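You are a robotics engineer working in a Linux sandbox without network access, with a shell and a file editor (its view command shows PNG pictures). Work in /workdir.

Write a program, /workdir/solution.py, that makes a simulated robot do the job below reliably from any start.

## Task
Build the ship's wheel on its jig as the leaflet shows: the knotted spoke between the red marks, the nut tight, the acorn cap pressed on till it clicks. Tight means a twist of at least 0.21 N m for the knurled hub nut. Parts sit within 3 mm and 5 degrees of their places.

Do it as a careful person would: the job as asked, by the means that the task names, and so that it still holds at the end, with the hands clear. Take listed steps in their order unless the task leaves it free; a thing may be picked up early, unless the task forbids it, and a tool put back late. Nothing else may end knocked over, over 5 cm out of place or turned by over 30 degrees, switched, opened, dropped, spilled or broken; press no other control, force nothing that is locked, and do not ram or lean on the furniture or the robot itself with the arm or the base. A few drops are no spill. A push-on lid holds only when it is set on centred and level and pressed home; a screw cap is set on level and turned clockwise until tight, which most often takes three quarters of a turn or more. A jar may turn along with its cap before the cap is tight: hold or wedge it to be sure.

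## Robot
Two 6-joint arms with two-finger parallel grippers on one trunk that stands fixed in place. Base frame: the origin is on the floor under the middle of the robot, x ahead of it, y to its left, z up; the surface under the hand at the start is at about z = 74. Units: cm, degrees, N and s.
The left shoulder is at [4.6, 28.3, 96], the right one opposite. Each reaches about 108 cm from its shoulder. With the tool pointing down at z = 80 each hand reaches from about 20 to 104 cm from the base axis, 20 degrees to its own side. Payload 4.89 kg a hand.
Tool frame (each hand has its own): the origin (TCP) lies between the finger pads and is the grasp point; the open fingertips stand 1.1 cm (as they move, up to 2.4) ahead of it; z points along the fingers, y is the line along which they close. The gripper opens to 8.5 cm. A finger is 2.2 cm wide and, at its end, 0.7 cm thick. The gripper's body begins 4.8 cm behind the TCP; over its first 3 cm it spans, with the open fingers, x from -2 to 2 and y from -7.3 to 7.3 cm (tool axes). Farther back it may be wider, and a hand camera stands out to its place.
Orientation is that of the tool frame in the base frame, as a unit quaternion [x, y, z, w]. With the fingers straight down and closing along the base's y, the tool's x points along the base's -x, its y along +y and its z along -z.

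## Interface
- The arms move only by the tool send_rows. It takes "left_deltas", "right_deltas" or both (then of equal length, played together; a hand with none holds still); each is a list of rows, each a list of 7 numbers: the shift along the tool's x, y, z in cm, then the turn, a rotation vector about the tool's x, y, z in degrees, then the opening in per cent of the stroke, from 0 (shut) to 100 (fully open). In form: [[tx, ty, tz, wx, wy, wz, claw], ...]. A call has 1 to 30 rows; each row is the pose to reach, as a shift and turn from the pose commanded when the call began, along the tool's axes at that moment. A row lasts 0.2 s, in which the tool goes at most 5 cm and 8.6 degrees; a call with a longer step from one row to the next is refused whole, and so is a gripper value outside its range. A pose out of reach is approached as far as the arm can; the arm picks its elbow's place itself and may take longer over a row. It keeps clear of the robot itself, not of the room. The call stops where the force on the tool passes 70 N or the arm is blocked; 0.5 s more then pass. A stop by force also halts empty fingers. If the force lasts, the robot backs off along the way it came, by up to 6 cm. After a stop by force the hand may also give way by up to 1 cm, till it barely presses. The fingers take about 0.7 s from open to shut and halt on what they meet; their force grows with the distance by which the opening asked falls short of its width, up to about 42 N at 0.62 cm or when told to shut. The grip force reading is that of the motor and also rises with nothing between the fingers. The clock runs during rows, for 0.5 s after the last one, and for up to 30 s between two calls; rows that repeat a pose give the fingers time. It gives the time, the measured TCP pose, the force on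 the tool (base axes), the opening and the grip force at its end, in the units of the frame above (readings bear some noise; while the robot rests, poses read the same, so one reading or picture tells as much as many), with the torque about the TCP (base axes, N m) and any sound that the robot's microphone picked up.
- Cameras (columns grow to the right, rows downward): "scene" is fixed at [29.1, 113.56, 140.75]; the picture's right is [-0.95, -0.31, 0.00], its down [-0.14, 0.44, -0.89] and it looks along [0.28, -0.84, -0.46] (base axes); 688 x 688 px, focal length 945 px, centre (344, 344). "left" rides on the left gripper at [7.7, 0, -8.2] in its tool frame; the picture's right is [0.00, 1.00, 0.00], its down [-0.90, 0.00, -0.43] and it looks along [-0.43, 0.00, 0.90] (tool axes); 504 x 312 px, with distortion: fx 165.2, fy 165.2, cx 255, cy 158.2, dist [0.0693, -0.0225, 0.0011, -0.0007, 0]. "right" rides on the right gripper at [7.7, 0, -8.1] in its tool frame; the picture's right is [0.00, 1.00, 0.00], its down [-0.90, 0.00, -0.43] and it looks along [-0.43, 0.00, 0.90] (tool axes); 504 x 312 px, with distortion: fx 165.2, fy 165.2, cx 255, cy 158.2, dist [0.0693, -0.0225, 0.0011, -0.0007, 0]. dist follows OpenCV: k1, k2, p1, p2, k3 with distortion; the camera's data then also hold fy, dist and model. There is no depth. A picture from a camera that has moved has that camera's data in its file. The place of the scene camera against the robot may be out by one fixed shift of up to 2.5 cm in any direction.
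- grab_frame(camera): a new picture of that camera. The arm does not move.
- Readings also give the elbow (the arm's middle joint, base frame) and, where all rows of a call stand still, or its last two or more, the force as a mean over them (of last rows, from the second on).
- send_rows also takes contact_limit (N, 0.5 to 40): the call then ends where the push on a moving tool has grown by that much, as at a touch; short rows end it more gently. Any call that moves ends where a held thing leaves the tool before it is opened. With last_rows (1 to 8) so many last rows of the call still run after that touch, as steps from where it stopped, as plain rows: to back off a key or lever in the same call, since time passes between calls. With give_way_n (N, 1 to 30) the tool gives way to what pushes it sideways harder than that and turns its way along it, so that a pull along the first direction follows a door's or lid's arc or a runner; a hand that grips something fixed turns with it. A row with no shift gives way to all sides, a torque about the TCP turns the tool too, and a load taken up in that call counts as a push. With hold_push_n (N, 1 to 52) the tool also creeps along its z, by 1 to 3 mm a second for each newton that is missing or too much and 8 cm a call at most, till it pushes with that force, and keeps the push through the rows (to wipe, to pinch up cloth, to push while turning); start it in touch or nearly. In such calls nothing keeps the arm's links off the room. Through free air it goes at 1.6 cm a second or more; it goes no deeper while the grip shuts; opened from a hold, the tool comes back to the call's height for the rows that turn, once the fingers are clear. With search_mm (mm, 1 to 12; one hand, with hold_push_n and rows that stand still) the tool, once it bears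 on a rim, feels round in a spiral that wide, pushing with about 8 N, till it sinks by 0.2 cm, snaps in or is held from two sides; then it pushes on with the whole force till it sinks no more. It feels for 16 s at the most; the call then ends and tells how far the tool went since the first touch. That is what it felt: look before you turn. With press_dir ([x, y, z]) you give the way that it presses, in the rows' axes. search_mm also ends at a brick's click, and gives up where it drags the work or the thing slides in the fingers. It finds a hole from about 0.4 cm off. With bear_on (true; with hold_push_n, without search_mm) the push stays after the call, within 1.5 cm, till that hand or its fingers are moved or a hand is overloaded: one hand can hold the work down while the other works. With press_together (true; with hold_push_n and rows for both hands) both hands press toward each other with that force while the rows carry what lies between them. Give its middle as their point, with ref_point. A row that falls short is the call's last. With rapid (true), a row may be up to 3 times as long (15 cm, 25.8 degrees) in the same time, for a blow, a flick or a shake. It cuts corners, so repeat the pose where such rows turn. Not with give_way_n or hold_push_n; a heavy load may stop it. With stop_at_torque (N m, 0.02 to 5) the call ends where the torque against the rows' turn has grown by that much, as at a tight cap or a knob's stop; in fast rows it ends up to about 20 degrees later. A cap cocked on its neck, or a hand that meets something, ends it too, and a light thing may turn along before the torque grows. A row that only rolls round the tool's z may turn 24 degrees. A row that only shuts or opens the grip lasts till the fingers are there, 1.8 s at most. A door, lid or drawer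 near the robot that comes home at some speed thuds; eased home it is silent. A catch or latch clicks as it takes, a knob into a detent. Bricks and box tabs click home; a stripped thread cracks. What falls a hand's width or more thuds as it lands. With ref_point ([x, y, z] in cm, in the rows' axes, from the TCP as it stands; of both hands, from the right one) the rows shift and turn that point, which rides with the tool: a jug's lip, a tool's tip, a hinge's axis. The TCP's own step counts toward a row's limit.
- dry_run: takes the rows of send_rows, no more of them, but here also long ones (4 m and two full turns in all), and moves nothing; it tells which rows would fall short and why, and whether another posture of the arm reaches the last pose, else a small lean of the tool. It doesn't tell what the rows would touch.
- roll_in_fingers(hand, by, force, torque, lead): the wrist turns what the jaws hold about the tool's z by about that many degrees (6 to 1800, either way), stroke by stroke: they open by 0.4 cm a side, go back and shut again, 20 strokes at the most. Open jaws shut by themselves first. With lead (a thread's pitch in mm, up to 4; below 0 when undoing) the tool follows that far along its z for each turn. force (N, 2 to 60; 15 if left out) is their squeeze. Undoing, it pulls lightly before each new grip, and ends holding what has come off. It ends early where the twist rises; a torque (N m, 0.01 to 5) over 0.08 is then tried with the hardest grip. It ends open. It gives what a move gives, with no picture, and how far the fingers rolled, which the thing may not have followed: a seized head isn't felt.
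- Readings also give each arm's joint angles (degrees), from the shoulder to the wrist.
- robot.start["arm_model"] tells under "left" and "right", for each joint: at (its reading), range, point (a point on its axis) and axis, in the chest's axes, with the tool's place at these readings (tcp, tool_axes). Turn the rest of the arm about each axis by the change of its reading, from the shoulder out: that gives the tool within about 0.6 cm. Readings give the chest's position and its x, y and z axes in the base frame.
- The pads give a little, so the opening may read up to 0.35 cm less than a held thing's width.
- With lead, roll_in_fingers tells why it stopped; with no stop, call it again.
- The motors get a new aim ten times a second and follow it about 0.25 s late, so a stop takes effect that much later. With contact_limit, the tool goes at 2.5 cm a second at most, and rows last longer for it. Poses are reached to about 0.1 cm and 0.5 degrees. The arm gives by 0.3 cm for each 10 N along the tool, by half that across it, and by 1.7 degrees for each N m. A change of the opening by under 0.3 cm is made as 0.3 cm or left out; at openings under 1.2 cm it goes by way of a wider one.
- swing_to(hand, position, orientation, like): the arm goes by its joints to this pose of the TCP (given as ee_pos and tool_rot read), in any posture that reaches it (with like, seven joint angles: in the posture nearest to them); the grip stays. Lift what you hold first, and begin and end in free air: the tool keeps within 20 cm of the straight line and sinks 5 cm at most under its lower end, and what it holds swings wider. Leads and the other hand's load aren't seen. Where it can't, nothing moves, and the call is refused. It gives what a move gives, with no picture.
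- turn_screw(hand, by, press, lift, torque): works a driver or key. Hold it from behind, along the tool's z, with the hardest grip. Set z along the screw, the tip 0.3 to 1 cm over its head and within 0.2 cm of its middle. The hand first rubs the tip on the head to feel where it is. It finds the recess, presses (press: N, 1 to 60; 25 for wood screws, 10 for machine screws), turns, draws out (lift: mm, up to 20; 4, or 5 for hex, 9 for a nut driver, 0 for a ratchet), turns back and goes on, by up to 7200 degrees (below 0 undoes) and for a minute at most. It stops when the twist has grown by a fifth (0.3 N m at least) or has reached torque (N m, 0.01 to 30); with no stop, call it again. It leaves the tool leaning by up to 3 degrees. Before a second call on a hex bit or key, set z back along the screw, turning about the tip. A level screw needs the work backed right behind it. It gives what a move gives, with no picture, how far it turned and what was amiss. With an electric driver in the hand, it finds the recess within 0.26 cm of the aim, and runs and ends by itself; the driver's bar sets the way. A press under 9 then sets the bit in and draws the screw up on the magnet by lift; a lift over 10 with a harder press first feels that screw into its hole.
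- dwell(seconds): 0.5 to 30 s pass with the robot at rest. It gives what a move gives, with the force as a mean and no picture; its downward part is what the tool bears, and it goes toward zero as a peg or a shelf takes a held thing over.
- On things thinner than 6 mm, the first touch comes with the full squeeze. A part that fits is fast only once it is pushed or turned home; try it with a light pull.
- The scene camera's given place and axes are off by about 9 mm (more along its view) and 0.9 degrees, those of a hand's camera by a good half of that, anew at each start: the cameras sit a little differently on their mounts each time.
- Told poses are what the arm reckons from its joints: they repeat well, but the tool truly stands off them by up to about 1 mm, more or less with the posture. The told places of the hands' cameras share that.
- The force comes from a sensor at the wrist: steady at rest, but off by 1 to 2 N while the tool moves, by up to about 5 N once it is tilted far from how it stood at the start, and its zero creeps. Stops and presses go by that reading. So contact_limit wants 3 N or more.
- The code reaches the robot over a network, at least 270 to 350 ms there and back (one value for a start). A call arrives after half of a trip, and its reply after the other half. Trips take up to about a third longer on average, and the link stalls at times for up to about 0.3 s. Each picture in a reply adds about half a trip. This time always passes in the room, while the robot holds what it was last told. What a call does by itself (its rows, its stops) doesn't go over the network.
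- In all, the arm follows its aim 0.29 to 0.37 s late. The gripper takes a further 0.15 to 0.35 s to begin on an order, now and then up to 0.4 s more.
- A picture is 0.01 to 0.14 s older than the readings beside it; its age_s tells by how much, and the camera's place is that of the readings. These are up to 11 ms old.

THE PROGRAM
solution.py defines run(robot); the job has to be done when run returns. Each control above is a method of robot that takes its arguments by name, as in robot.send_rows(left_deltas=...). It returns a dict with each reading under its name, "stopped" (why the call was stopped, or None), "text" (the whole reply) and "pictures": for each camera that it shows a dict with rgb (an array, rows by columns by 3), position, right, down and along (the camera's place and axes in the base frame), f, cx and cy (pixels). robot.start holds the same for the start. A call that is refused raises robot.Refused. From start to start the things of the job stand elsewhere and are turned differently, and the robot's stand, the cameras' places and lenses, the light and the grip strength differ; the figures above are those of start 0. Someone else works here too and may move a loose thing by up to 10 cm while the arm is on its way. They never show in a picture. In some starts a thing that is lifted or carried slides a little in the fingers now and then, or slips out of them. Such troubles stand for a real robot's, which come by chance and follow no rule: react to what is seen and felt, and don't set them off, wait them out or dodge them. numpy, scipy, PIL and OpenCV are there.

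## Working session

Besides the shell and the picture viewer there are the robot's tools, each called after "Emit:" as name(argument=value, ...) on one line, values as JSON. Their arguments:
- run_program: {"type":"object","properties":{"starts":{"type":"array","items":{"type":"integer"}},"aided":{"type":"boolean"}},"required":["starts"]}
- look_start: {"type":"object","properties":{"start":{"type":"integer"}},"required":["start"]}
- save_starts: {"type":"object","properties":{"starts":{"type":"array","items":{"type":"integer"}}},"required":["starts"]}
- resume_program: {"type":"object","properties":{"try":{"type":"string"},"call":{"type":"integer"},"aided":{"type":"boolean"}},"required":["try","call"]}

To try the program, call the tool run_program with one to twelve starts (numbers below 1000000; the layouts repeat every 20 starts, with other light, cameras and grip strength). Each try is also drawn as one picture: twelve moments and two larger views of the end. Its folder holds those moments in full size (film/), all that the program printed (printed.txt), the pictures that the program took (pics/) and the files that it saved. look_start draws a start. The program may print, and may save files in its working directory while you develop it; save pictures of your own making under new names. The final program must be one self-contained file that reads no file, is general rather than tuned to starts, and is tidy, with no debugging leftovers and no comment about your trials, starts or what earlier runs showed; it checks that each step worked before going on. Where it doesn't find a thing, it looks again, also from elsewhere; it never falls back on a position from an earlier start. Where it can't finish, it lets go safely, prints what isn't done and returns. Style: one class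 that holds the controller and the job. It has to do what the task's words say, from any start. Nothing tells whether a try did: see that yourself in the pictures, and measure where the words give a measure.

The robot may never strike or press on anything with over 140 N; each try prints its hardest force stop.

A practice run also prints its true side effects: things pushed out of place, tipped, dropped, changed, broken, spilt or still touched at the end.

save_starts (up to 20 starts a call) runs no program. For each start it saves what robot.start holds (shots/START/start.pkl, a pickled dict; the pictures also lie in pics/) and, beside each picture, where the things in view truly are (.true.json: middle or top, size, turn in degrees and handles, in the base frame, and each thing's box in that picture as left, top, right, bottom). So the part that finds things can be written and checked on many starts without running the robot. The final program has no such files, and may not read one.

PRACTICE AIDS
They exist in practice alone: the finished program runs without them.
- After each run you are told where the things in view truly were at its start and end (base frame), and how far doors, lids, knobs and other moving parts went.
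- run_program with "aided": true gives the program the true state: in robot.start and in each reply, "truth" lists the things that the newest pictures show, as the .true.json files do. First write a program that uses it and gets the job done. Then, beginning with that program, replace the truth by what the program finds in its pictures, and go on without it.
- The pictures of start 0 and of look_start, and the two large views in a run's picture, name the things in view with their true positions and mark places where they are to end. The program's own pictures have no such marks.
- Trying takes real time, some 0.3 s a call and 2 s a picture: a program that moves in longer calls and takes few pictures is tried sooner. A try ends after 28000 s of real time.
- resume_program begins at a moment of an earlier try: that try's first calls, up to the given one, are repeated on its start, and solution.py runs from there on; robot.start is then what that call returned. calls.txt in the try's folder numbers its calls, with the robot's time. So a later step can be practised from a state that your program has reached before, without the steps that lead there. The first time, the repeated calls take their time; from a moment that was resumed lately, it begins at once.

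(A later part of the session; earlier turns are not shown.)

```bash
cd /workdir/dev; ls; wc -l p*.py; cat p1_shapes.py
```

```text
__pycache__
ba.py
base.py
build.py
devwrap.py
dv.py
e1.py
e2.py
e3.py
geo.py
m1.py
m2.py
m3.py
m4.py
m5.py
old.py
p1_shapes.py
p2_vision.py
p3_room.py
p4_job.py
reach.py
t1.py
t2.py
t3.py
t4.py
t5.py
t6.py
t7.py
t8.py
xlib.py
  257 p1_shapes.py
  389 p2_vision.py
  100 p3_room.py
  364 p4_job.py
 1110 total
"""Builds the ship's wheel on its jig, in the order of the leaflet.

Each part is found by fitting its known edges to the hand cameras' pictures, is measured again in
the fingers right over its place, is lowered by feel, and is looked at once more after release.
Lengths are in cm, angles in degrees, poses are 4 x 4 matrices in the base frame.
"""
from itertools import product
from types import SimpleNamespace

import cv2
import numpy as np
from numpy.linalg import inv, norm
from scipy.optimize import least_squares, linear_sum_assignment
from scipy.spatial import cKDTree
from scipy.spatial.transform import Rotation

HANDS = ("left", "right")
TABLE = 74.0            # rough height of the work top
TRAY = 1.2              # the tray's mat above the work top
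JIG_HEIGHT = 1.4        # the jig's face above the mat
JIG_RADIUS = 13.5
SEAT = 0.8              # undersides of spokes and rim pieces above the jig's face
PLATE_SEAT = 2.6        # underside of the hub plate above the jig's face
STUD_TOP = 6.55
STROKE = 8.5            # the gripper's full opening
FINGER_TIP = 2.4        # nearly shut fingertips ahead of the TCP


# ---------------------------------------------------------------- poses

def frame(position=(0, 0, 0), yaw=0.0, pitch=0.0, roll=0.0):
    angles = np.radians([yaw, pitch, roll])
    (cy, cp, cr), (sy, sp, sr) = np.cos(angles), np.sin(angles)
    return np.array([[cy * cp, cy * sp * sr - sy * cr, cy * sp * cr + sy * sr, position[0]],
                     [sy * cp, sy * sp * sr + cy * cr, sy * sp * cr - cy * sr, position[1]],
                     [-sp, cp * sr, cp * cr, position[2]], [0, 0, 0, 1]])


def from_twist(twist):
    """The pose given by a shift and a rotation vector."""
    pose = np.eye(4)
    pose[:3, :3] = Rotation.from_rotvec(twist[3:6], degrees=True).as_matrix()
    pose[:3, 3] = twist[:3]
    return pose


def to_twist(pose):
    return np.r_[pose[:3, 3], Rotation.from_matrix(pose[:3, :3]).as_rotvec(degrees=True)]


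def carry(pose, points):
    return np.asarray(points, float) @ pose[:3, :3].T + pose[:3, 3]


def raised(pose, height):
    return frame((0, 0, height)) @ pose


def heading(pose):
    """The turn about the vertical, taken from the y axis, which stays level when a tool tilts."""
    return np.degrees(np.arctan2(-pose[0, 1], pose[1, 1]))


def lean(pose):
    return np.degrees(np.arccos(np.clip(pose[2, 2], -1, 1)))


def wrap(angle):
    return (angle + 180.0) % 360.0 - 180.0


def polar(radius, angle, height=0.0):
    return np.array([radius * np.cos(np.radians(angle)), radius * np.sin(np.radians(angle)), height])


DOWN = frame(pitch=180)


# ---------------------------------------------------------------- shapes of the parts
# edges: rows of a point and a tangent.  turned: outlines of round bodies, which depend on the eye.
# solids: convex bodies, each as ten bounding planes, that hide what lies behind them.

def line(a, b, count):
    a, b = np.array(a, float), np.array(b, float)
    along = (np.arange(count)[:, None] + 1.0) / (count + 1.0)
    return np.hstack([a + (b - a) * along, np.tile((b - a) / norm(b - a), (count, 1))])


def outline(corners, spacing):
    pairs = zip(corners, corners[1:] + corners[:1])
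    return np.vstack([line(a, b, max(1, round(norm(np.subtract(a, b)) / spacing))) for a, b in pairs])


def arc(radius, height, count, start=0.0, end=360.0, centre=0.0):
    angles = start + (end - start) * (np.arange(count) + 0.5) / count
    return np.array([np.r_[polar(radius, a, height) + (centre, 0, 0), polar(1, a + 90)] for a in angles])


def prism_edges(profile, half_width, spacing):
    """Edges of a profile in the xz plane that is drawn out along y."""
    sides = [outline([(x, y, z) for x, z in profile], spacing) for y in (-half_width, half_width)]
    count = max(1, round(2 * half_width / spacing))
    return np.vstack(sides + [line((x, -half_width, z), (x, half_width, z), count) for x, z in profile])


def block(low, high):
    planes = np.c_[np.vstack([np.eye(3), -np.eye(3)]), np.r_[high, np.negative(low)] - 0.03]
    return np.vstack([planes, planes[:4]])


def post(radius, bottom, top, centre=0.0):
    sides = [np.r_[polar(1, a), 0.92 * radius + centre * polar(1, a)[0]] for a in range(0, 360, 45)]
    return np.array(sides + [[0, 0, 1, top - 0.03], [0, 0, -1, -bottom - 0.03]])


def turned(origin, axis, stations, radii):
    radii = np.broadcast_to(radii, len(stations)).astype(float)
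    return np.array(origin, float), np.array(axis, float), np.c_[stations, radii, np.gradient(radii, stations)]


def shape(edges, solids, round_bodies=()):
    return SimpleNamespace(edges=np.vstack(edges), solids=np.array(solids), turned=list(round_bodies))


def moved_solids(solids, pose):
    normals = solids[..., :3] @ pose[:3, :3].T
    return np.concatenate([normals, (solids[..., 3] + normals @ pose[:3, 3])[..., None]], -1)


def moved(body, pose):
    turn = pose[:3, :3]
    return shape([np.hstack([carry(pose, body.edges[:, :3]), body.edges[:, 3:] @ turn.T])],
                 moved_solids(body.solids, pose),
                 [(carry(pose, origin), turn @ axis, profile) for origin, axis, profile in body.turned])


def joined(bodies):
    return shape([b.edges for b in bodies], np.vstack([b.solids for b in bodies]),
                 [t for b in bodies for t in b.turned])


def jig_shape():
    """Origin on the hub's axis at the jig's face, x toward the red marks."""
    fork = [(-1.78, 0), (1.78, 0), (1.78, 1.35), (1.06, 1.35), (1.06, 0.78), (-1.06, 0.78), (-1.06, 1.35), (-1.78, 1.35)]
    cradle = moved(shape([prism_edges(fork, 0.49, 0.7)],
                         [block((-1.78, -0.49, 0), (1.78, 0.49, 0.78)), block((1.06, -0.49, 0), (1.78, 0.49, 1.35)),
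                          block((-1.78, -0.49, 0), (-1.06, 0.49, 1.35))]), frame((12.57, 0, 0), 90))
    pin = shape([np.zeros((0, 6))], [post(0.28, 0, 2.2, 3.4)], [turned((3.4, 0, 0), (0, 0, 1), [1.1, 1.4, 1.7], 0.28)])
    marks = [outline([(5.2, -1.55, 0), (7.77, 0, 0), (5.2, 1.55, 0)], 0.4)]
    marks += [outline([(11.88, 1.91 * s, 0), (12.89, 1.91 * s, 0), (12.89, 4.0 * s, 0), (11.88, 4.0 * s, 0)], 0.4)
              for s in (-1, 1)]
    disc = shape([arc(JIG_RADIUS, 0, 160), arc(4.37, 0.72, 48), arc(4.39, 0, 48), arc(2.05, 2.41, 24)] + marks,
                 [post(JIG_RADIUS, -JIG_HEIGHT, 0), post(4.37, 0, 0.72), post(2.05, 0, 2.41), post(0.43, 0, STUD_TOP)],
                 [turned((0, 0, 0), (0, 0, 1), np.linspace(3.0, 6.2, 9), 0.39)])
    return joined([disc] + [moved(b, frame(yaw=a)) for a in range(0, 360, 45) for b in (cradle, pin)])


def spoke_shape(knotted):
    """As it lies on the wheel: origin on the hub's axis, level with the underside, x toward the handle."""
    notched = [(8.39, 0.05), (13.24, 0.05), (13.24, 1.8), (11.83, 1.8), (11.83, 0.91), (9.3, 0.91), (9.3, 1.8), (8.39, 1.8)]
    root = [(2.3, 0.05), (4.57, 0.05), (4.57, 1.8), (2.3, 1.8)]
    bodies = [turned((0, 0, 0.92), (1, 0, 0), [6.0, 6.4, 6.8, 7.2, 7.6], [0.70, 0.775, 0.775, 0.695, 0.615])]
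    if not knotted:
        bodies.append(turned((0, 0, 0.92), (1, 0, 0), [13.7, 14.2, 14.8, 15.4, 16.0, 16.5, 17.0],
                             [0.54, 0.57, 0.66, 0.77, 0.83, 0.81, 0.675]))
    return shape([prism_edges(notched, 0.99, 0.45), prism_edges(root, 0.775, 0.45), arc(0.325, 1.8, 16, centre=3.4)],
                 [block((2.3, -0.775, 0), (4.57, 0.775, 1.8)), block((8.39, -0.99, 0), (13.24, 0.99, 0.91)),
                  block((8.39, -0.99, 0), (9.3, 0.99, 1.8)), block((11.83, -0.99, 0), (13.24, 0.99, 1.8)),
                  block((4.5, -0.45, 0.45), (8.4, 0.45, 1.4)), block((13.2, -0.45, 0.45), (17.2, 0.45, 1.4))], bodies)


def rim_shape():
    """As it lies on the wheel: origin on the hub's axis, level with the underside, x through its middle."""
    inner, outer, lap, top, joint, shoulder = 9.39, 11.75, 0.95, 2.16, 0.09, 1.09

    def end(radius, setback):
        return 22.5 - np.degrees(np.arcsin(setback / radius))

    edges = [arc(r, top, 12, -21, 21) for r in (10.34, 10.85)]
    for r in (inner, outer):
        far, near = end(r, joint), end(r, shoulder)
        edges += [arc(r, top, 18, -far, far), arc(r, 0.05, 10, -near, near)]
        for s in (-1, 1):
            edges += [arc(r, lap, 2, s * near, s * far), line(polar(r, s * far, lap), polar(r, s * far, top), 3),
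                      line(polar(r, s * near, 0), polar(r, s * near, lap), 2)]
    for s, (setback, z) in product((-1, 1), ((joint, top), (joint, lap), (shoulder, 0.05))):
        edges.append(line(polar(inner, s * end(inner, setback), z), polar(outer, s * end(outer, setback), z), 6))
    solids = []
    for bottom, setback in ((lap, joint), (0, shoulder)):
        for a in (-16.9, -5.6, 5.6, 16.9):
            slab = moved_solids(block((inner + 0.02, -1.3, bottom), (outer - 0.08, 1.3, top)), frame(yaw=a))
            slab[6:8] = [np.r_[polar(1, s * 112.5), -setback - 0.03] for s in (-1, 1)]
            solids.append(slab)
    return shape(edges, solids)


def plate_shape():
    return shape([arc(4.19, 0.31, 56), arc(4.19, 0.08, 32), arc(1.45, 1.42, 24), arc(1.45, 0.34, 16), arc(0.515, 1.42, 16)],
                 [post(4.19, 0, 0.31), post(1.45, 0, 1.42)], [turned((0, 0, 0), (0, 0, 1), [0.6, 0.9, 1.2], 1.45)])


def nut_shape():
    return shape([arc(1.65, 1.2, 40), arc(1.65, 0.05, 32), arc(0.41, 1.2, 20)], [post(1.65, 0, 1.2)],
                 [turned((0, 0, 0), (0, 0, 1), [0.3, 0.6, 0.9], 1.68)])


def cap_shape():
    """The dome is a ball: a turned body without an axis of its own."""
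    return shape([arc(0.88, 0.05, 24)], [post(0.88, 0, 1.3)],
                 [turned((0, 0, 0), (0, 0, 1), [0.3, 0.55, 0.8, 1.05], 0.88), turned((0, 0, 1.27), (0, 0, 0), [0, 1], 0.88)])


def gripper_solids(width):
    """What the fingers and their links hide, in the tool frame."""
    half, tip = width / 2, FINGER_TIP + 0.15 - 1.3 * (width / STROKE) ** 3
    finger = [((-1.2, half - 0.08, -3), (1.2, half + 0.85, tip)), ((-1.3, half + 0.3, -4), (1.3, half + 1.6, tip - 2.0)),
              ((-1.5, min(half, 0.5 * half + 0.6), -12), (1.5, 8, tip - 4.3))]
    return np.array([block(low, high) for low, high in finger] + [block((-1.9, -4, -12), (1.9, 4, -4.9))]
                    + [block((a, -e, c), (d, -b, f)) for (a, b, c), (d, e, f) in finger])


def surface_points(body):
    rings = [origin + station * axis + radius * out for origin, axis, profile in body.turned
             for station, radius, _ in profile for out in np.vstack([np.eye(3), -np.eye(3)]) if out @ axis == 0]
    return np.vstack([body.edges[:, :3]] + rings)


def part_kind(body, size, middle, grip_at, grip_width, grip_turns, hover, grip_floor=0.0):
    """size: length, width, height.  hover: the height over its seat at which it is still clear of the jig."""
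    return SimpleNamespace(shape=body, points=surface_points(body), length=size[0], height=size[2],
                           middle=np.array([middle, 0, size[2] / 2]), grip_at=grip_at, grip_width=grip_width,
                           grip_turns=grip_turns, grip_floor=grip_floor, hover=hover, is_round=len(grip_turns) > 2)


JIG = jig_shape()
JIG_POINTS = np.vstack([surface_points(JIG), arc(0.4, STUD_TOP, 6)[:, :3]])
ANY_TURN = tuple(range(0, 360, 30))
KINDS = {
    "king spoke": part_kind(spoke_shape(True), (15.4, 2.0, 1.8), 9.9, 9.5, 2.0, (0, 180), 2.1),
    "spoke": part_kind(spoke_shape(False), (15.2, 2.0, 1.8), 9.9, 9.5, 2.0, (0, 180), 2.1),
    "rim piece": part_kind(rim_shape(), (9.0, 2.4, 2.2), 10.25, 10.55, 2.4, (90, 270), 2.7),
    "hub plate": part_kind(plate_shape(), (8.4, 8.4, 1.42), 0, 0, 2.9, ANY_TURN, 4.6, 0.3),
    "nut": part_kind(nut_shape(), (3.4, 3.4, 1.2), 0, 0, 3.35, ANY_TURN, 3.2),
    "cap": part_kind(cap_shape(), (1.8, 1.8, 2.15), 0, 0, 1.8, ANY_TURN, 2.0),
}
KINDS["king spoke"].points = KINDS["spoke"].points

# The leaflet's steps: a part's name and its seats in the jig's frame.
STEPS = [
    ("king spoke", [frame((0, 0, SEAT))]),
    ("spoke", [frame((0, 0, SEAT), yaw) for yaw in range(45, 360, 45)]),
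    ("rim piece", [frame((0, 0, SEAT), yaw + 22.5) for yaw in range(0, 360, 90)]),
    ("rim piece", [frame((0, 0, SEAT), yaw + 67.5) for yaw in range(0, 360, 90)]),
    ("hub plate", [frame((0, 0, PLATE_SEAT))]),
    ("nut", [frame((0, 0, PLATE_SEAT + 1.4))]),
    ("cap", [frame((0, 0, PLATE_SEAT + 2.6))]),
]
```

```bash
cd /workdir/dev; cat p2_vision.py
```

```text
# ---------------------------------------------------------------- fitting shapes to pictures

def told_pose(picture):
    u, _, vt = np.linalg.svd(np.column_stack([picture["right"], picture["down"], picture["along"]]))
    pose = np.eye(4)
    pose[:3, :3] = u @ vt
    pose[:3, 3] = picture["position"]
    return pose


def make_view(picture, correction, mount, width):
    """A hand camera's picture with its corrected pose and the channels that edges are sought in."""
    told = told_pose(picture)
    rgb = np.asarray(picture["rgb"], np.float32)
    gain = 110.0 / max(np.percentile(rgb[:200].mean(2), 70), 20.0)
    channels = gain * np.dstack([rgb.mean(2), 1.6 * (rgb[..., 0] - rgb[..., 1]), rgb[..., 1] - rgb[..., 2]])
    tool = told @ inv(mount)
    return SimpleNamespace(told=told, pose=told @ correction, tool=tool, rgb=rgb * np.float32(gain),
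                           channels=channels.astype(np.float32), dist=np.array(picture.get("dist", np.zeros(5)), float),
                           focal=np.array([picture["f"], picture.get("fy", picture["f"])]),
                           centre=np.array([picture["cx"], picture["cy"]]) - 0.5,
                           fingers=moved_solids(gripper_solids(width), tool))


def project(view, points):
    """Pixels of points; what is behind the camera or far off its axis lands outside the picture."""
    local = (points - view.pose[:3, 3]) @ view.pose[:3, :3]
    depth = np.maximum(local[..., 2], 1e-3)
    x, y = local[..., 0] / depth, local[..., 1] / depth
    k1, k2, p1, p2, k3 = view.dist
    r2 = np.minimum(x * x + y * y, 2.8)
    radial = 1 + r2 * (k1 + r2 * (k2 + r2 * k3))
    pixels = np.stack([x * radial + 2 * p1 * x * y + p2 * (r2 + 2 * x * x),
                       y * radial + 2 * p2 * x * y + p1 * (r2 + 2 * y * y)], -1) * view.focal + view.centre
    return np.where((r2 < 2.8)[..., None], pixels, -50.0)


def inside(view, pixels, margin=4):
    return np.all((pixels > margin) & (pixels < np.array(view.rgb.shape[1::-1]) - 1 - margin), -1)


def sample(image, pixels, mode=cv2.INTER_LINEAR):
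    pixels = np.asarray(pixels, np.float32)
    return cv2.remap(image, pixels[..., 0], pixels[..., 1], mode, borderMode=cv2.BORDER_REPLICATE)


def hidden(points, eye, solids):
    covered = np.zeros(len(points), bool)
    for first in range(0, len(solids), 16):
        planes = solids[first:first + 16]
        normals = planes[..., :3].reshape(-1, 3).T
        room = planes[..., 3].ravel() - points @ normals
        rate = (eye - points) @ normals
        rate[np.abs(rate) < 1e-9] = 1e-9
        at, rate = (room / rate).reshape(len(points), len(planes), 10), rate.reshape(len(points), len(planes), 10)
        covered |= (np.where(rate < 0, at, 0).max(2) < np.where(rate > 0, at, 1).min(2)).any(1)
    return covered


def contour(origin, axis, profile, eye):
    """Where the lines of sight graze a turned body."""
    station, radius, slope = profile.T
    ball = not axis.any()
    height = (eye - origin) @ axis
    toward = eye - origin - height * axis
    distance = norm(toward) + 1e-9
    toward = toward / distance
    side = np.cross((0, 0, 1) if ball else axis, toward) + 1e-9
    side /= norm(side)
    if ball:
        up, sine = np.cross(toward, side), radius[0] / distance
        a = np.linspace(0.1, np.pi - 0.1, 16)[:, None]
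        ring = sine * toward + np.sqrt(1 - sine * sine) * (np.cos(a) * side + np.sin(a) * up)
        return np.hstack([origin + radius[0] * ring, np.cos(a) * up - np.sin(a) * side])
    cosine = (radius + slope * (height - station)) / distance
    rows = []
    for sign in (-1, 1):
        out = cosine[:, None] * toward + sign * np.sqrt(np.maximum(1 - cosine ** 2, 0))[:, None] * side
        rows.append(np.hstack([origin + station[:, None] * axis + radius[:, None] * out,
                               axis + slope[:, None] * out])[np.abs(cosine) < 1])
    return np.vstack(rows)


def visible_edges(view, body, pose, blockers=()):
    """The edge samples of a body, in its own frame, that this view can show."""
    to_body = inv(pose)
    eye = carry(to_body, view.pose[:3, 3])
    edges = np.vstack([body.edges] + [contour(*t, eye) for t in body.turned])
    edges = edges[inside(view, project(view, carry(pose, edges[:, :3])))]
    for solids in [body.solids] + [moved_solids(s, to_body) for s in (view.fingers, *blockers)]:
        edges = edges[~hidden(edges[:, :3], eye, solids)]
    return edges


def pixel_normals(view, points, tangents):
    pixels = project(view, points)
    along = project(view, points + 0.01 * tangents) - pixels
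    along /= norm(along, axis=-1, keepdims=True) + 1e-12
    return pixels, np.stack([-along[..., 1], along[..., 0]], -1)


def nearest_edges(view, pixels, normals, reach):
    """For each pixel, the offset along its normal of the likeliest edge, and how clear that edge is."""
    count = 2 * int(np.ceil(2.2 * reach + 1.5))
    steps = 0.5 * np.arange(-count, count + 1)
    across = pixels[:, None] + steps[:, None] * normals[:, None]
    along = (normals[:, ::-1] * (1, -1))[:, None]
    values = sum(sample(view.channels, across + k * along, cv2.INTER_CUBIC) for k in (-1, 0, 1)) / 3
    slope = norm(values[:, 3:] + values[:, 2:-1] - values[:, 1:-2] - values[:, :-3], axis=2) / 2
    steps = (steps[3:] + steps[:-3]) / 2
    peak = (slope[:, 1:-1] >= slope[:, 2:]) & (slope[:, 1:-1] > slope[:, :-2])
    merit = np.sqrt(slope[:, 1:-1]) * peak * np.exp(-0.5 * (steps[1:-1] / reach) ** 2)
    row, best = np.arange(len(pixels)), merit.argmax(1) + 1
    before, top, after = slope[row, best - 1], slope[row, best], slope[row, best + 1]
    between = np.clip(0.5 * (before - after) / np.minimum(before - 2 * top + after, -1e-6), -0.5, 0.5)
    return steps[best] + 0.5 * between, np.clip((top - 5) / 15, 0, 1) * (merit.max(1) > 0)


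def fit(view, body, pose, pivot, slack, blockers=(), reaches=(3, 2, 1.4, 1, 0.8), start=np.zeros(6)):
    """Moves a body till its edges lie on the picture's.

    It shifts along and turns about the axes of pivot, each as freely as slack says. The result's
    match is the share of its visible edges that the picture bears out.
    """
    local, twist = inv(pivot) @ pose, np.array(start, float)
    stiffness = np.diag(1.0 / np.square(slack))
    for reach in reaches:
        now = pivot @ from_twist(twist) @ local
        edges = visible_edges(view, body, now, blockers)
        if len(edges) < 12:
            return SimpleNamespace(pose=now, match=0.0, count=len(edges))
        points = carry(now, edges[:, :3])
        pixels, normals = pixel_normals(view, points, edges[:, 3:] @ now[:3, :3].T)
        offset, clear = nearest_edges(view, pixels, normals, reach)
        pull = np.column_stack([((project(view, points + 1e-3 * axis) - pixels) * normals).sum(1) / 1e-3
                                for axis in pivot[:3, :3].T])
        lever = carry(inv(pivot), points) - twist[:3]
        jacobian = np.hstack([pull, np.radians(np.cross(lever, pull))])
        step = np.zeros(6)
        for _ in range(6):
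            weight = 2.0 * clear / (1 + ((jacobian @ step - offset) / (0.4 * reach)) ** 2)
            step = np.linalg.solve(jacobian.T @ (jacobian * weight[:, None]) + stiffness,
                                   jacobian.T @ (weight * offset) - stiffness @ twist)
        twist += step
    match = np.mean(np.minimum(2 * clear, 1) * (np.abs(jacobian @ step - offset) < 0.6))
    return SimpleNamespace(pose=pivot @ from_twist(twist) @ local, match=float(match), count=len(edges))


def search(view, body, pose, pivot, slack, spans, blockers=(), tries=4):
    """As fit, from the most promising of a grid of twists; spans holds the values of each component."""
    twists = np.array(list(product(*spans)), float)
    edges = visible_edges(view, body, pose, blockers)
    if len(edges) < 12:
        return fit(view, body, pose, pivot, slack, blockers)
    edges = edges[::1 + len(edges) // 120]
    local = inv(pivot) @ pose
    turns = pivot[:3, :3] @ Rotation.from_rotvec(twists[:, 3:], degrees=True).as_matrix()
    points = carry(local, edges[:, :3]) @ turns.transpose(0, 2, 1) + carry(pivot, twists[:, :3])[:, None]
    pixels, normals = pixel_normals(view, points, edges[:, 3:] @ local[:3, :3].T @ turns.transpose(0, 2, 1))
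    smooth = cv2.GaussianBlur(view.channels, (0, 0), 1.0)
    slope = norm(sample(smooth, pixels + 1.3 * normals) - sample(smooth, pixels - 1.3 * normals), axis=2)
    merit = (np.minimum(slope, 30) * inside(view, pixels)).mean(1)
    step = np.array([abs(span[1] - span[0]) if len(span) > 1 else 1.0 for span in spans])
    results = [fit(view, body, pose, pivot, slack, blockers)]
    for _ in range(tries):
        best = twists[merit.argmax()]
        results.append(fit(view, body, pose, pivot, slack, blockers, (2, 1.4, 1, 0.8), best))
        merit[np.all(np.abs(twists - best) < 1.5 * step, 1)] = 0
    return max(results, key=lambda result: result.match * min(result.count, len(edges)))


def span(half, step):
    return np.arange(-half, half + step / 2, step)


# ---------------------------------------------------------------- finding things in a view from above

CELL = 0.2


def plan_view(view, centre, half_size, height):
    """The picture as seen from straight above, if all of it lay at this height. Rows run along x."""
    x, y = np.meshgrid(centre[0] + span(half_size[0], CELL), centre[1] + span(half_size[1], CELL), indexing="ij")
    points = np.dstack([x, y, np.full_like(x, height)])
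    pixels = project(view, points)
    coarse = points[::3, ::3]
    covered = hidden(coarse.reshape(-1, 3), view.pose[:3, 3], view.fingers).reshape(coarse.shape[:2])
    covered = np.kron(cv2.dilate(covered.astype(np.uint8), np.ones((3, 3))), np.ones((3, 3)))[:x.shape[0], :x.shape[1]]
    colour = np.log(sample(cv2.GaussianBlur(view.rgb, (0, 0), 0.6), pixels) + 8)
    return SimpleNamespace(points=points, seen=inside(view, pixels, 2) & (covered == 0), light=colour.mean(2),
                           red=colour[..., 0] - colour[..., 1], yellow=colour[..., 1] - colour[..., 2])


def ring(inner, outer):
    axis = span(CELL * np.ceil(outer / CELL), CELL)
    radius = np.hypot(*np.meshgrid(axis, axis))
    return ((radius >= inner) & (radius <= outer)).astype(np.float32)


def mean_under(plan, values, kernel, least=0.6):
    """The mean of the seen values under a kernel, at each cell; nan where too little is seen."""
    kernel = kernel / kernel.sum()
    share, total = (cv2.filter2D(image.astype(np.float32), -1, kernel, borderType=cv2.BORDER_CONSTANT)
                    for image in (plan.seen, values * plan.seen))
    return np.where(share > least, total / np.maximum(share, 1e-3), np.nan)


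def peaks(score, least, spacing, most):
    score, found = np.nan_to_num(score, nan=-9.0).astype(np.float32), []
    while len(found) < most and score.max() > least:
        cell = np.unravel_index(score.argmax(), score.shape)
        found.append(cell)
        cv2.circle(score, (int(cell[1]), int(cell[0])), int(spacing / CELL), -9.0, -1)
    return found


def find_jig(view, near, half_size):
    """The jig's pose: a warm disc on a grey mat, turned so that its red marks match. None if it isn't there."""
    plan = plan_view(view, near, (half_size, half_size), near[2])
    warm = np.minimum(plan.yellow + plan.red, np.percentile((plan.yellow + plan.red)[plan.seen], 15) + 0.4)
    score = mean_under(plan, warm, ring(11.5, 13.2), 0.45) - mean_under(plan, warm, ring(13.8, 15.5), 0.45)
    marks = np.array([(5.8, -0.6, 0), (5.8, 0.6, 0), (6.6, 0, 0), (12.4, 3, 0), (12.4, -3, 0)])
    for cell in peaks(score, 0.12, 5, 3):
        centre = plan.points[cell]
        poses = [frame(centre, yaw) for yaw in range(0, 360, 2)]
        spots = np.array([carry(pose, marks) for pose in poses])
        redness = sample(plan.red * plan.seen, ((spots - plan.points[0, 0])[..., 1::-1]) / CELL).mean(1)
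        pose = poses[redness.argmax()]
        found = fit(view, JIG, pose, pose, (1, 1, 1, 1, 1, 3), reaches=(5, 4, 3, 2, 1.4, 1, 0.8))
        if found.match > 0.4 and redness.max() > np.median(redness) + 0.15:
            return found.pose
    return None


def footprint(name):
    """Corners of a wooden part's outline from above, about its middle."""
    if name == "rim piece":
        corners = [polar(r, a)[:2] for r, angles in ((9.4, span(22, 5.5)), (11.75, -span(22, 5.5))) for a in angles]
    else:
        half = [(2.3, 0.8), (4.6, 0.8), (5, 0.6), (6.6, 0.8), (8.3, 0.6), (8.4, 1), (13.2, 1), (13.3, 0.55), (16.2, 0.85), (17.5, 0.4)]
        corners = half + [(x, -y) for x, y in half[::-1]]
    return np.array(corners) - KINDS[name].middle[:2]


def wood_guesses(plan, wood, name):
    """Places and turns at which the outline of a wooden part fits the wood-coloured cells."""
    size = 2 * int((KINDS[name].length / 2 + 1.5) / CELL) + 1
    scores, yaws = [], range(0, 360 if name == "rim piece" else 180, 6)
    for yaw in yaws:
        corners = footprint(name) @ frame(yaw=yaw)[:2, :2].T / CELL + size // 2
        core = cv2.fillPoly(np.zeros((size, size), np.float32), [np.int32(16 * corners[:, ::-1])], 1.0, shift=4)
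        around = cv2.dilate(core, np.uint8(ring(0, 1.0))) - cv2.dilate(core, np.uint8(ring(0, 0.3)))
        scores.append(mean_under(plan, wood, core, 0.75) - 0.8 * mean_under(plan, wood, around))
    scores = np.nan_to_num(scores, nan=-9.0)
    score, guesses = scores.max(0).astype(np.float32), []
    while len(guesses) < 14 and score.max() > 0.42:
        cell = np.unravel_index(score.argmax(), score.shape)
        yaw = yaws[scores[:, cell[0], cell[1]].argmax()]
        guesses.append((plan.points[cell], yaw))
        corners = np.int32(footprint(name) @ frame(yaw=yaw)[:2, :2].T / CELL + cell)[:, ::-1]
        cv2.polylines(cv2.fillPoly(score, [corners], -9.0), [corners], True, -9.0, int(2 / CELL))
    return guesses


def mat_colours(plan, jig):
    """Each cell's colour against that of the mat round the jig."""
    radius = norm(plan.points[..., :2] - jig[:2, 3], axis=2)
    close = plan.seen & (radius > JIG_RADIUS + 0.7) & (radius < 2 * JIG_RADIUS)
    if close.sum() < 200:
        close = plan.seen
    warm = plan.red + plan.yellow
    mat = close & (warm < np.percentile(warm[close], 25))
    return (plan.red - np.median(plan.red[mat]), plan.yellow - np.median(plan.yellow[mat]),
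            plan.light - np.percentile(plan.light[mat], 70))


def part_guesses(plan, jig, names):
    """Rough places and turns of things that look like these parts."""
    red, yellow, light = mat_colours(plan, jig)
    off_jig = norm(plan.points[..., :2] - jig[:2, 3], axis=2) > JIG_RADIUS
    glare = np.clip((light - 0.3) / 0.15, 0, 1) * off_jig
    wood = np.maximum(np.clip((red - 0.3 * yellow - 0.12) / 0.2, 0, 1), glare)
    brass = np.maximum(np.clip((yellow - 0.7 * red - 0.15) / 0.2, 0, 1), glare)
    guesses = []
    for name in {"spoke" if "spoke" in name else name for name in names}:
        if name == "nut":
            bright = mean_under(plan, light, ring(0.6, 1.3)) - mean_under(plan, light, ring(0, 0.25))
            cells = peaks(bright - 3 * mean_under(plan, np.maximum(red, yellow), ring(0.6, 1.3)), 0.25, 1.5, 3)
        elif KINDS[name].is_round:
            radius = KINDS[name].length / 2
            cells = peaks(mean_under(plan, brass, ring(0, radius))
                          - mean_under(plan, np.maximum(brass, wood), ring(radius + 0.5, radius + 1.3)), 0.4, radius + 1, 3)
        else:
            guesses += [(name, *guess) for guess in wood_guesses(plan, wood, name)]
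            continue
        guesses += [(name, plan.points[cell], 0) for cell in cells]
    return guesses


def has_knot(view, pose):
    """Whether most of a spoke's handle is pale cord rather than wood."""
    def redness(stations):
        spots = np.array([[(x, y, 1.5) for x in stations] for y in span(0.45, 0.15)])
        colour = np.log(sample(view.rgb, project(view, carry(pose, spots))) + 8)
        return colour[..., 0] - colour[..., 1]
    return np.median(redness(np.linspace(14.6, 16.2, 9))) < 0.55 * np.percentile(redness(np.linspace(5.8, 8.0, 9)), 70)


def lying_pose(name, middle, yaw, floor):
    return frame((middle[0], middle[1], floor), yaw) @ frame((-KINDS[name].middle[0], 0, 0))


def fit_lying(view, name, pose, spread=0.6, blockers=()):
    """Fits a part that rests on something level near this pose."""
    kind = KINDS[name]
    pivot = frame(carry(pose, kind.middle), heading(pose))
    turns = [0] if kind.is_round else span(10 * spread, 2)
    spans = (span(spread, 0.15), span(spread, 0.15), [0], [0], [0], turns)
    return search(view, kind.shape, pose, pivot, (1, 1, 0.04, 0.3, 0.3, 1e-3 if kind.is_round else 10), spans, blockers, 2)


def new_part(name, found):
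    return SimpleNamespace(name=name, pose=found.pose, match=found.match, count=found.count)


def without(things, *unwanted):
    return [thing for thing in things if not any(thing is other for other in unwanted)]


def points_of(part):
    return carry(part.pose, KINDS[part.name].points)


def middle_of(part):
    return carry(part.pose, KINDS[part.name].middle)


def solids_of(parts):
    return [moved_solids(KINDS[part.name].shape.solids, part.pose) for part in parts]


def overlap(a, b):
    """Whether two parts would take up the same room."""
    small, large = sorted((a, b), key=lambda part: KINDS[part.name].length)
    if large.name == "hub plate":
        return norm(middle_of(a) - middle_of(b)) < 4
    return np.mean(cKDTree(points_of(large)).query(points_of(small))[0] < 0.7) > 0.25


def recognise(view, jig, names, blockers):
    """The parts of these kinds that a view shows lying on the mat."""
    floor = jig[2, 3] - JIG_HEIGHT
    plan = plan_view(view, (jig[0, 3], view.pose[1, 3]), (22, 28), floor + 1.3)
    fits = []
    for name, middle, yaw in part_guesses(plan, jig, names):
        if norm(middle[:2] - jig[:2, 3]) < JIG_RADIUS:
            continue
        turns = (0,) if KINDS[name].is_round else (0, 180)
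        found = max((fit_lying(view, name, lying_pose(name, middle, yaw + turn, floor), blockers=blockers)
                     for turn in turns), key=lambda found: found.match * found.count)
        if 0.4 < found.match < 0.75:
            found = fit_lying(view, name, found.pose, 0.9, blockers)
        if found.match > 0.55:
            fits.append(new_part("king spoke" if name == "spoke" and has_knot(view, found.pose) else name, found))
    parts = []
    for part in sorted(fits, key=lambda part: -part.match * part.count):
        if not any(overlap(part, other) for other in parts):
            parts.append(part)
    return parts


def hand_eye(sightings):
    """The camera's true pose against its told one, and the jig's pose, from views that each show the jig."""
    spots = np.array([polar(12.5, a) for a in range(0, 360, 30)] + [polar(3, a, 2) for a in range(0, 360, 90)])

    def errors(twists):
        correction, jig = from_twist(twists[:6]), sightings[0][1] @ from_twist(twists[6:])
        rows = [0.3 * twists[:6], 10 * np.degrees(jig[:2, 2])]
        for view, seen in sightings:
            pixels = project(view, carry(seen, spots))
            shown = inside(view, pixels)
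            expected = project(view, carry(view.pose @ inv(view.told @ correction) @ jig, spots))
            rows.append((expected - pixels)[shown].ravel())
        return np.concatenate(rows)

    twists = least_squares(errors, np.zeros(12), loss="soft_l1").x
    return from_twist(twists[:6]), sightings[0][1] @ from_twist(twists[6:]), np.median(np.abs(errors(twists)[8:]))
```

```bash
cd /workdir/dev; cat p3_room.py; cat build.py devwrap.py dv.py
```

```text
# ---------------------------------------------------------------- reach, room and grips

def arm_links(start, hand):
    """The lengths that limit an arm's reach, from its joint model."""
    model = start["arm_model"][hand]
    joints, across = np.array(model["point"]), np.array(model["axis"][1])
    along = np.array(model["tool_axes"][2])
    wrist = joints[6] + along * ((joints[5] - joints[6]) @ along)

    def length(a, b):
        return norm(np.cross(b - a, across))

    return SimpleNamespace(base=np.r_[joints[0, :2], joints[1, 2]] + start["chest position"],
                           offset=(wrist - joints[0]) @ across, forearm_end=length(joints[4], wrist),
                           span=length(joints[1], joints[3]) + length(joints[3], joints[4]),
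                           hand=(model["tcp"] - wrist) @ along)


def posture(arm, pose):
    """How much stretch the arm has to spare at a tool pose, its wrist's roll, and the bearing of its plane."""
    wrist = pose[:3, 3] - arm.hand * pose[:3, 2] - arm.base
    bearing = np.degrees(np.arctan2(wrist[1], wrist[0]) - np.arcsin(arm.offset / max(np.hypot(*wrist[:2]), 20)))
    across = polar(1, bearing + 90)
    ahead = np.cross(pose[:3, 2], across)
    ahead /= norm(ahead)
    spare = arm.span - norm(wrist - arm.forearm_end * ahead - arm.offset * across)
    return spare, np.degrees(np.arctan2(pose[:3, 1] @ ahead, -pose[:3, 0] @ ahead)), bearing


def can_reach(arm, *poses):
    return all(spare > 1.1 and abs(roll) < 168 for spare, roll, _ in (posture(arm, pose) for pose in poses))


def pulled_in(arm, pose):
    """The pose, drawn toward the shoulder as far as it is out of reach."""
    spare, _, bearing = posture(arm, pose)
    return frame(polar(1.05 * min(spare - 1.0, 0), bearing)) @ pose


def way_between(arm, start, goal, step):
    """Poses one row apart. The tool turns about the vertical whichever way its wrist allows."""
    (_, first_roll, first_bearing), (_, last_roll, last_bearing) = posture(arm, start), posture(arm, goal)
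    by_wrist = first_roll - last_roll + last_bearing - first_bearing
    swing = by_wrist + wrap(heading(goal) - heading(start) - by_wrist)
    rest = np.r_[0, 0, 0, to_twist(inv(frame(yaw=swing) @ start) @ goal)[3:]]
    shift = goal[:3, 3] - start[:3, 3]
    count = int(np.ceil(max(norm(shift) / step, (abs(swing) + norm(rest)) / 7.6, 1)))
    poses = []
    for share in np.arange(1, count + 1) / count:
        pose = frame(yaw=share * swing) @ start @ from_twist(share * rest)
        pose[:3, 3] = start[:3, 3] + share * shift
        poses.append(pose)
    return poses


def hand_points(opening):
    """The lowest corners of the fingers, their links and the camera, in the tool frame."""
    half = opening / 2
    tiers = [(1.1, half + 0.7, FINGER_TIP), (1.1, half, FINGER_TIP), (1.1, half + 0.7, 0.6), (2, half + 3, -1.2), (2, 7.3, -4.8)]
    return np.array([(sx * x, sy * y, z) for x, y, z in tiers for sx in (-1, 0, 1) for sy in (-1, 1)]
                    + [(x, y, -5.5) for x in (5, 7.5, 10) for y in (-2, 0, 2)])


def hand_room(tool, opening, points):
    """How far the nearest of these points is from the hand, the space between its fingers included."""
    x, y, z = carry(inv(tool), points).T
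    boxes = [(1.1, opening / 2 + 0.7, FINGER_TIP), (2, opening / 2 + 3, -1.2), (3.8, 7.3, -4.8)]
    gaps = [np.maximum(np.maximum(np.abs(x) - a, np.abs(y) - b), z - c).min() for a, b, c in boxes]
    return min(*gaps, np.sqrt((x - 7.7) ** 2 + y ** 2 + (z + 8.2) ** 2).min() - 3)


def height_map(points, margin):
    """A function that gives the top of what stands within a margin of each place."""
    origin = points[:, :2].min(0) - 2 * margin
    cells = ((points[:, :2] - origin) / 0.4).astype(int)
    tops = np.full(cells.max(0) + int(5 * margin) + 2, points[:, 2].min(), np.float32)
    np.maximum.at(tops, tuple(cells.T), points[:, 2])
    tops = cv2.dilate(tops, np.uint8(ring(0, margin / 2)))

    def top(places):
        return tops[tuple(np.clip(((places[:, :2] - origin) / 0.4).astype(int), 0, np.array(tops.shape) - 1).T)]

    return top


def grip(name, turn, tilt, roll=0):
    """How a part is taken: the tool in the part's frame before and after the pads square it up, and their gap.

    With a tilt the fingers point away from the camera's side; a roll leans the line along which they close.
    """
    kind = KINDS[name]
    (cos_tilt, cos_roll), (sin_tilt, sin_roll) = np.cos(np.radians([tilt, roll])), np.abs(np.sin(np.radians([tilt, roll])))
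    opening = kind.grip_width * cos_roll + kind.height * sin_roll + 1.0
    height = (kind.grip_floor + kind.height) / 2
    depth = (height - kind.grip_floor - 0.15 - 1.1 * sin_tilt - (opening / 2 + 0.7) * sin_roll) / (cos_tilt * cos_roll)
    centre, back = frame((kind.grip_at, 0, height), turn, -tilt), DOWN @ frame((0, 0, depth - FINGER_TIP))
    return SimpleNamespace(before=centre @ frame(roll=roll) @ back, after=centre @ back, opening=opening,
                           turn=turn, tilt=tilt, roll=roll)
import sys,glob
src=''.join(open(f).read() for f in sorted(glob.glob('/workdir/dev/p[0-9]_*.py')))
if len(sys.argv)>1:
    src+="\nTRACE='plan pick sight_held sight_jig line_up lower sits seat way_out hand_eye recognise find_jig'.split()+%r\n"%sys.argv[2:]+open('/workdir/dev/devwrap.py').read()+open(sys.argv[1]).read()
open('/workdir/solution.py','w').write(src); compile(src,'solution.py','exec')


# ================= DEV ONLY =================
import pickle, os, sys, time, traceback
np.set_printoptions(precision=2, suppress=True, linewidth=200)
class Rec:
    """Recording proxy."""
    def __init__(s, robot, n=0):
        s.r, s.start, s.Refused, s.n = robot, robot.start, robot.Refused, n
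        s.f = open('calls.pkl', 'wb'); s.dump('start', {}, robot.start)
    def dump(s, name, kw, o):
        o = {k: v for k, v in o.items()}
        pickle.dump((name, kw, o), s.f); s.f.flush()
    def __getattr__(s, name):
        def call(**kw):
            o = getattr(s.r, name)(**kw); s.n += 1; s.dump(name, kw, o)
            if name != 'grab_frame' and name != 'dry_run':
                h = kw.get('hand') or ('left' if 'left_deltas' in kw else 'right')
                rows = kw.get(h + '_deltas', [])
                extra = [l for l in o['text'].split('\n') if not l.startswith(("stopped", 'left_', 'right_', 'chest', 'clock', 'left joints allow', 'right joints allow'))]
                print(f"  #{s.n} {name[:9]} {h[0]} n={len(rows)}", {k: v for k, v in kw.items() if 'deltas' not in k and k != 'hand'} or '', o[h + '_ee_pos'], 'F', o[h + '_ft_force'], 'M', o[h + '_moment'], 'w', o[h + '_grip_width'], o[h + '_finger_force'], 'q7', o[h + '_joint angles'][6], 't', o['clock'], (o["stopped"] or "")[:70], extra or '')
            else: print(f"  #{s.n} {name}")
            return o
        return call
def short(x):
    if isinstance(x, np.ndarray) and x.shape == (4, 4): return f"[{x[0,3]:.2f} {x[1,3]:.2f} {x[2,3]:.2f} y{heading(x):.1f} l{min(lean(x),180-lean(x)):.1f}]"
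    if isinstance(x, SimpleNamespace):
        if hasattr(x, 'rgb'): return 'view'
        return '{' + ' '.join(f"{k}={short(v)}" for k, v in vars(x).items() if k not in ('before', 'after')) + '}'
    if isinstance(x, (float, np.floating)): return f"{x:.2f}"
    if isinstance(x, (list, tuple)): return '(' + ', '.join(short(v) for v in x) + ')' if len(x) < 22 else '(...)'
    if isinstance(x, np.ndarray) and x.size > 12: return 'array'
    return str(x)
def traced(f, name):
    def g(*a, **k):
        t = time.time(); r = f(*a, **k)
        print(f"{name}({', '.join(short(v) for v in a if isinstance(v, str))}) -> {short(r)}" + (f" {time.time()-t:.0f}s" if time.time() - t > 2 else ''))
        return r
    return g
for _n in TRACE:
    if hasattr(WheelBuilder, _n): setattr(WheelBuilder, _n, traced(getattr(WheelBuilder, _n), _n))
    elif _n in globals(): globals()[_n] = traced(globals()[_n], _n)
def save_state(b):
    pickle.dump({k: v for k, v in vars(b).items() if k != 'robot'}, open(f'state_{b.robot.n}.pkl', 'wb')); print('STATE', b.robot.n, 'open', len(b.open_seats))
def make(robot, resume=None):
    if resume is None: return WheelBuilder(Rec(robot))
    b = WheelBuilder.__new__(WheelBuilder); vars(b).update(pickle.load(open(f'/workdir/runs/{resume[0]}/state_{resume[1]}.pkl', 'rb')))
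    b.robot = Rec(robot, resume[1]); return b
import pickle,time,sys,os,glob
for _f in sorted(glob.glob('/workdir/dev/p[0-9]_*.py')):
    exec(compile(open(_f).read(),_f,'exec'))
def overlay(view,items,sc=3):
    im=cv2.resize(np.clip(view.rgb*1.2,0,255).astype(np.uint8),None,fx=sc,fy=sc,interpolation=cv2.INTER_CUBIC)
    for body,pose,col,*bl in items:
        e=visible_edges(view,body,pose,bl[0] if bl else ())
        for a in project(view,carry(pose,e[:,:3])): cv2.circle(im,tuple(((a+.5)*sc-.5).round().astype(int).tolist()),1,col,-1)
    return im[:,:,::-1]
def tool(last,h):
    T=np.eye(4); T[:3,:3]=Rotation.from_quat(last[h+'_tool_rot']).as_matrix(); T[:3,3]=last[h+'_ee_pos']; return T
def grid(ims,out='/workdir/tmp/m.png',cols=2):
    H=max(i.shape[0] for i in ims); W=max(i.shape[1] for i in ims)
    ims=[np.pad(i,((0,H-i.shape[0]),(0,W-i.shape[1]),(0,0))) for i in ims]
    while len(ims)%cols: ims.append(0*ims[0])
    cv2.imwrite(out,np.vstack([np.hstack(ims[i:i+cols]) for i in range(0,len(ims),cols)]))
np.set_printoptions(precision=2, suppress=True, linewidth=200)
def rundir(r): return glob.glob(f'/workdir/runs/{r:03d}_*')[0] if isinstance(r,int) else r
def calls(r):
    f=open(rundir(r)+'/calls.pkl','rb'); out=[]
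    try:
        while True: out.append(pickle.load(f))
    except (EOFError,pickle.UnpicklingError): pass
    return out
def state(r,n):
    b=WheelBuilder.__new__(WheelBuilder); vars(b).update(pickle.load(open(rundir(r)+f'/state_{n}.pkl','rb'))); return b
def view_at(C,b,i):
    h=C[i][1]['camera']; j=i
    while h+'_grip_width' not in C[j][2]: j-=1
    return make_view(C[i][2]['pictures'][h],b.correction[h],b.mount[h],C[j][2][h+'_grip_width'])
```

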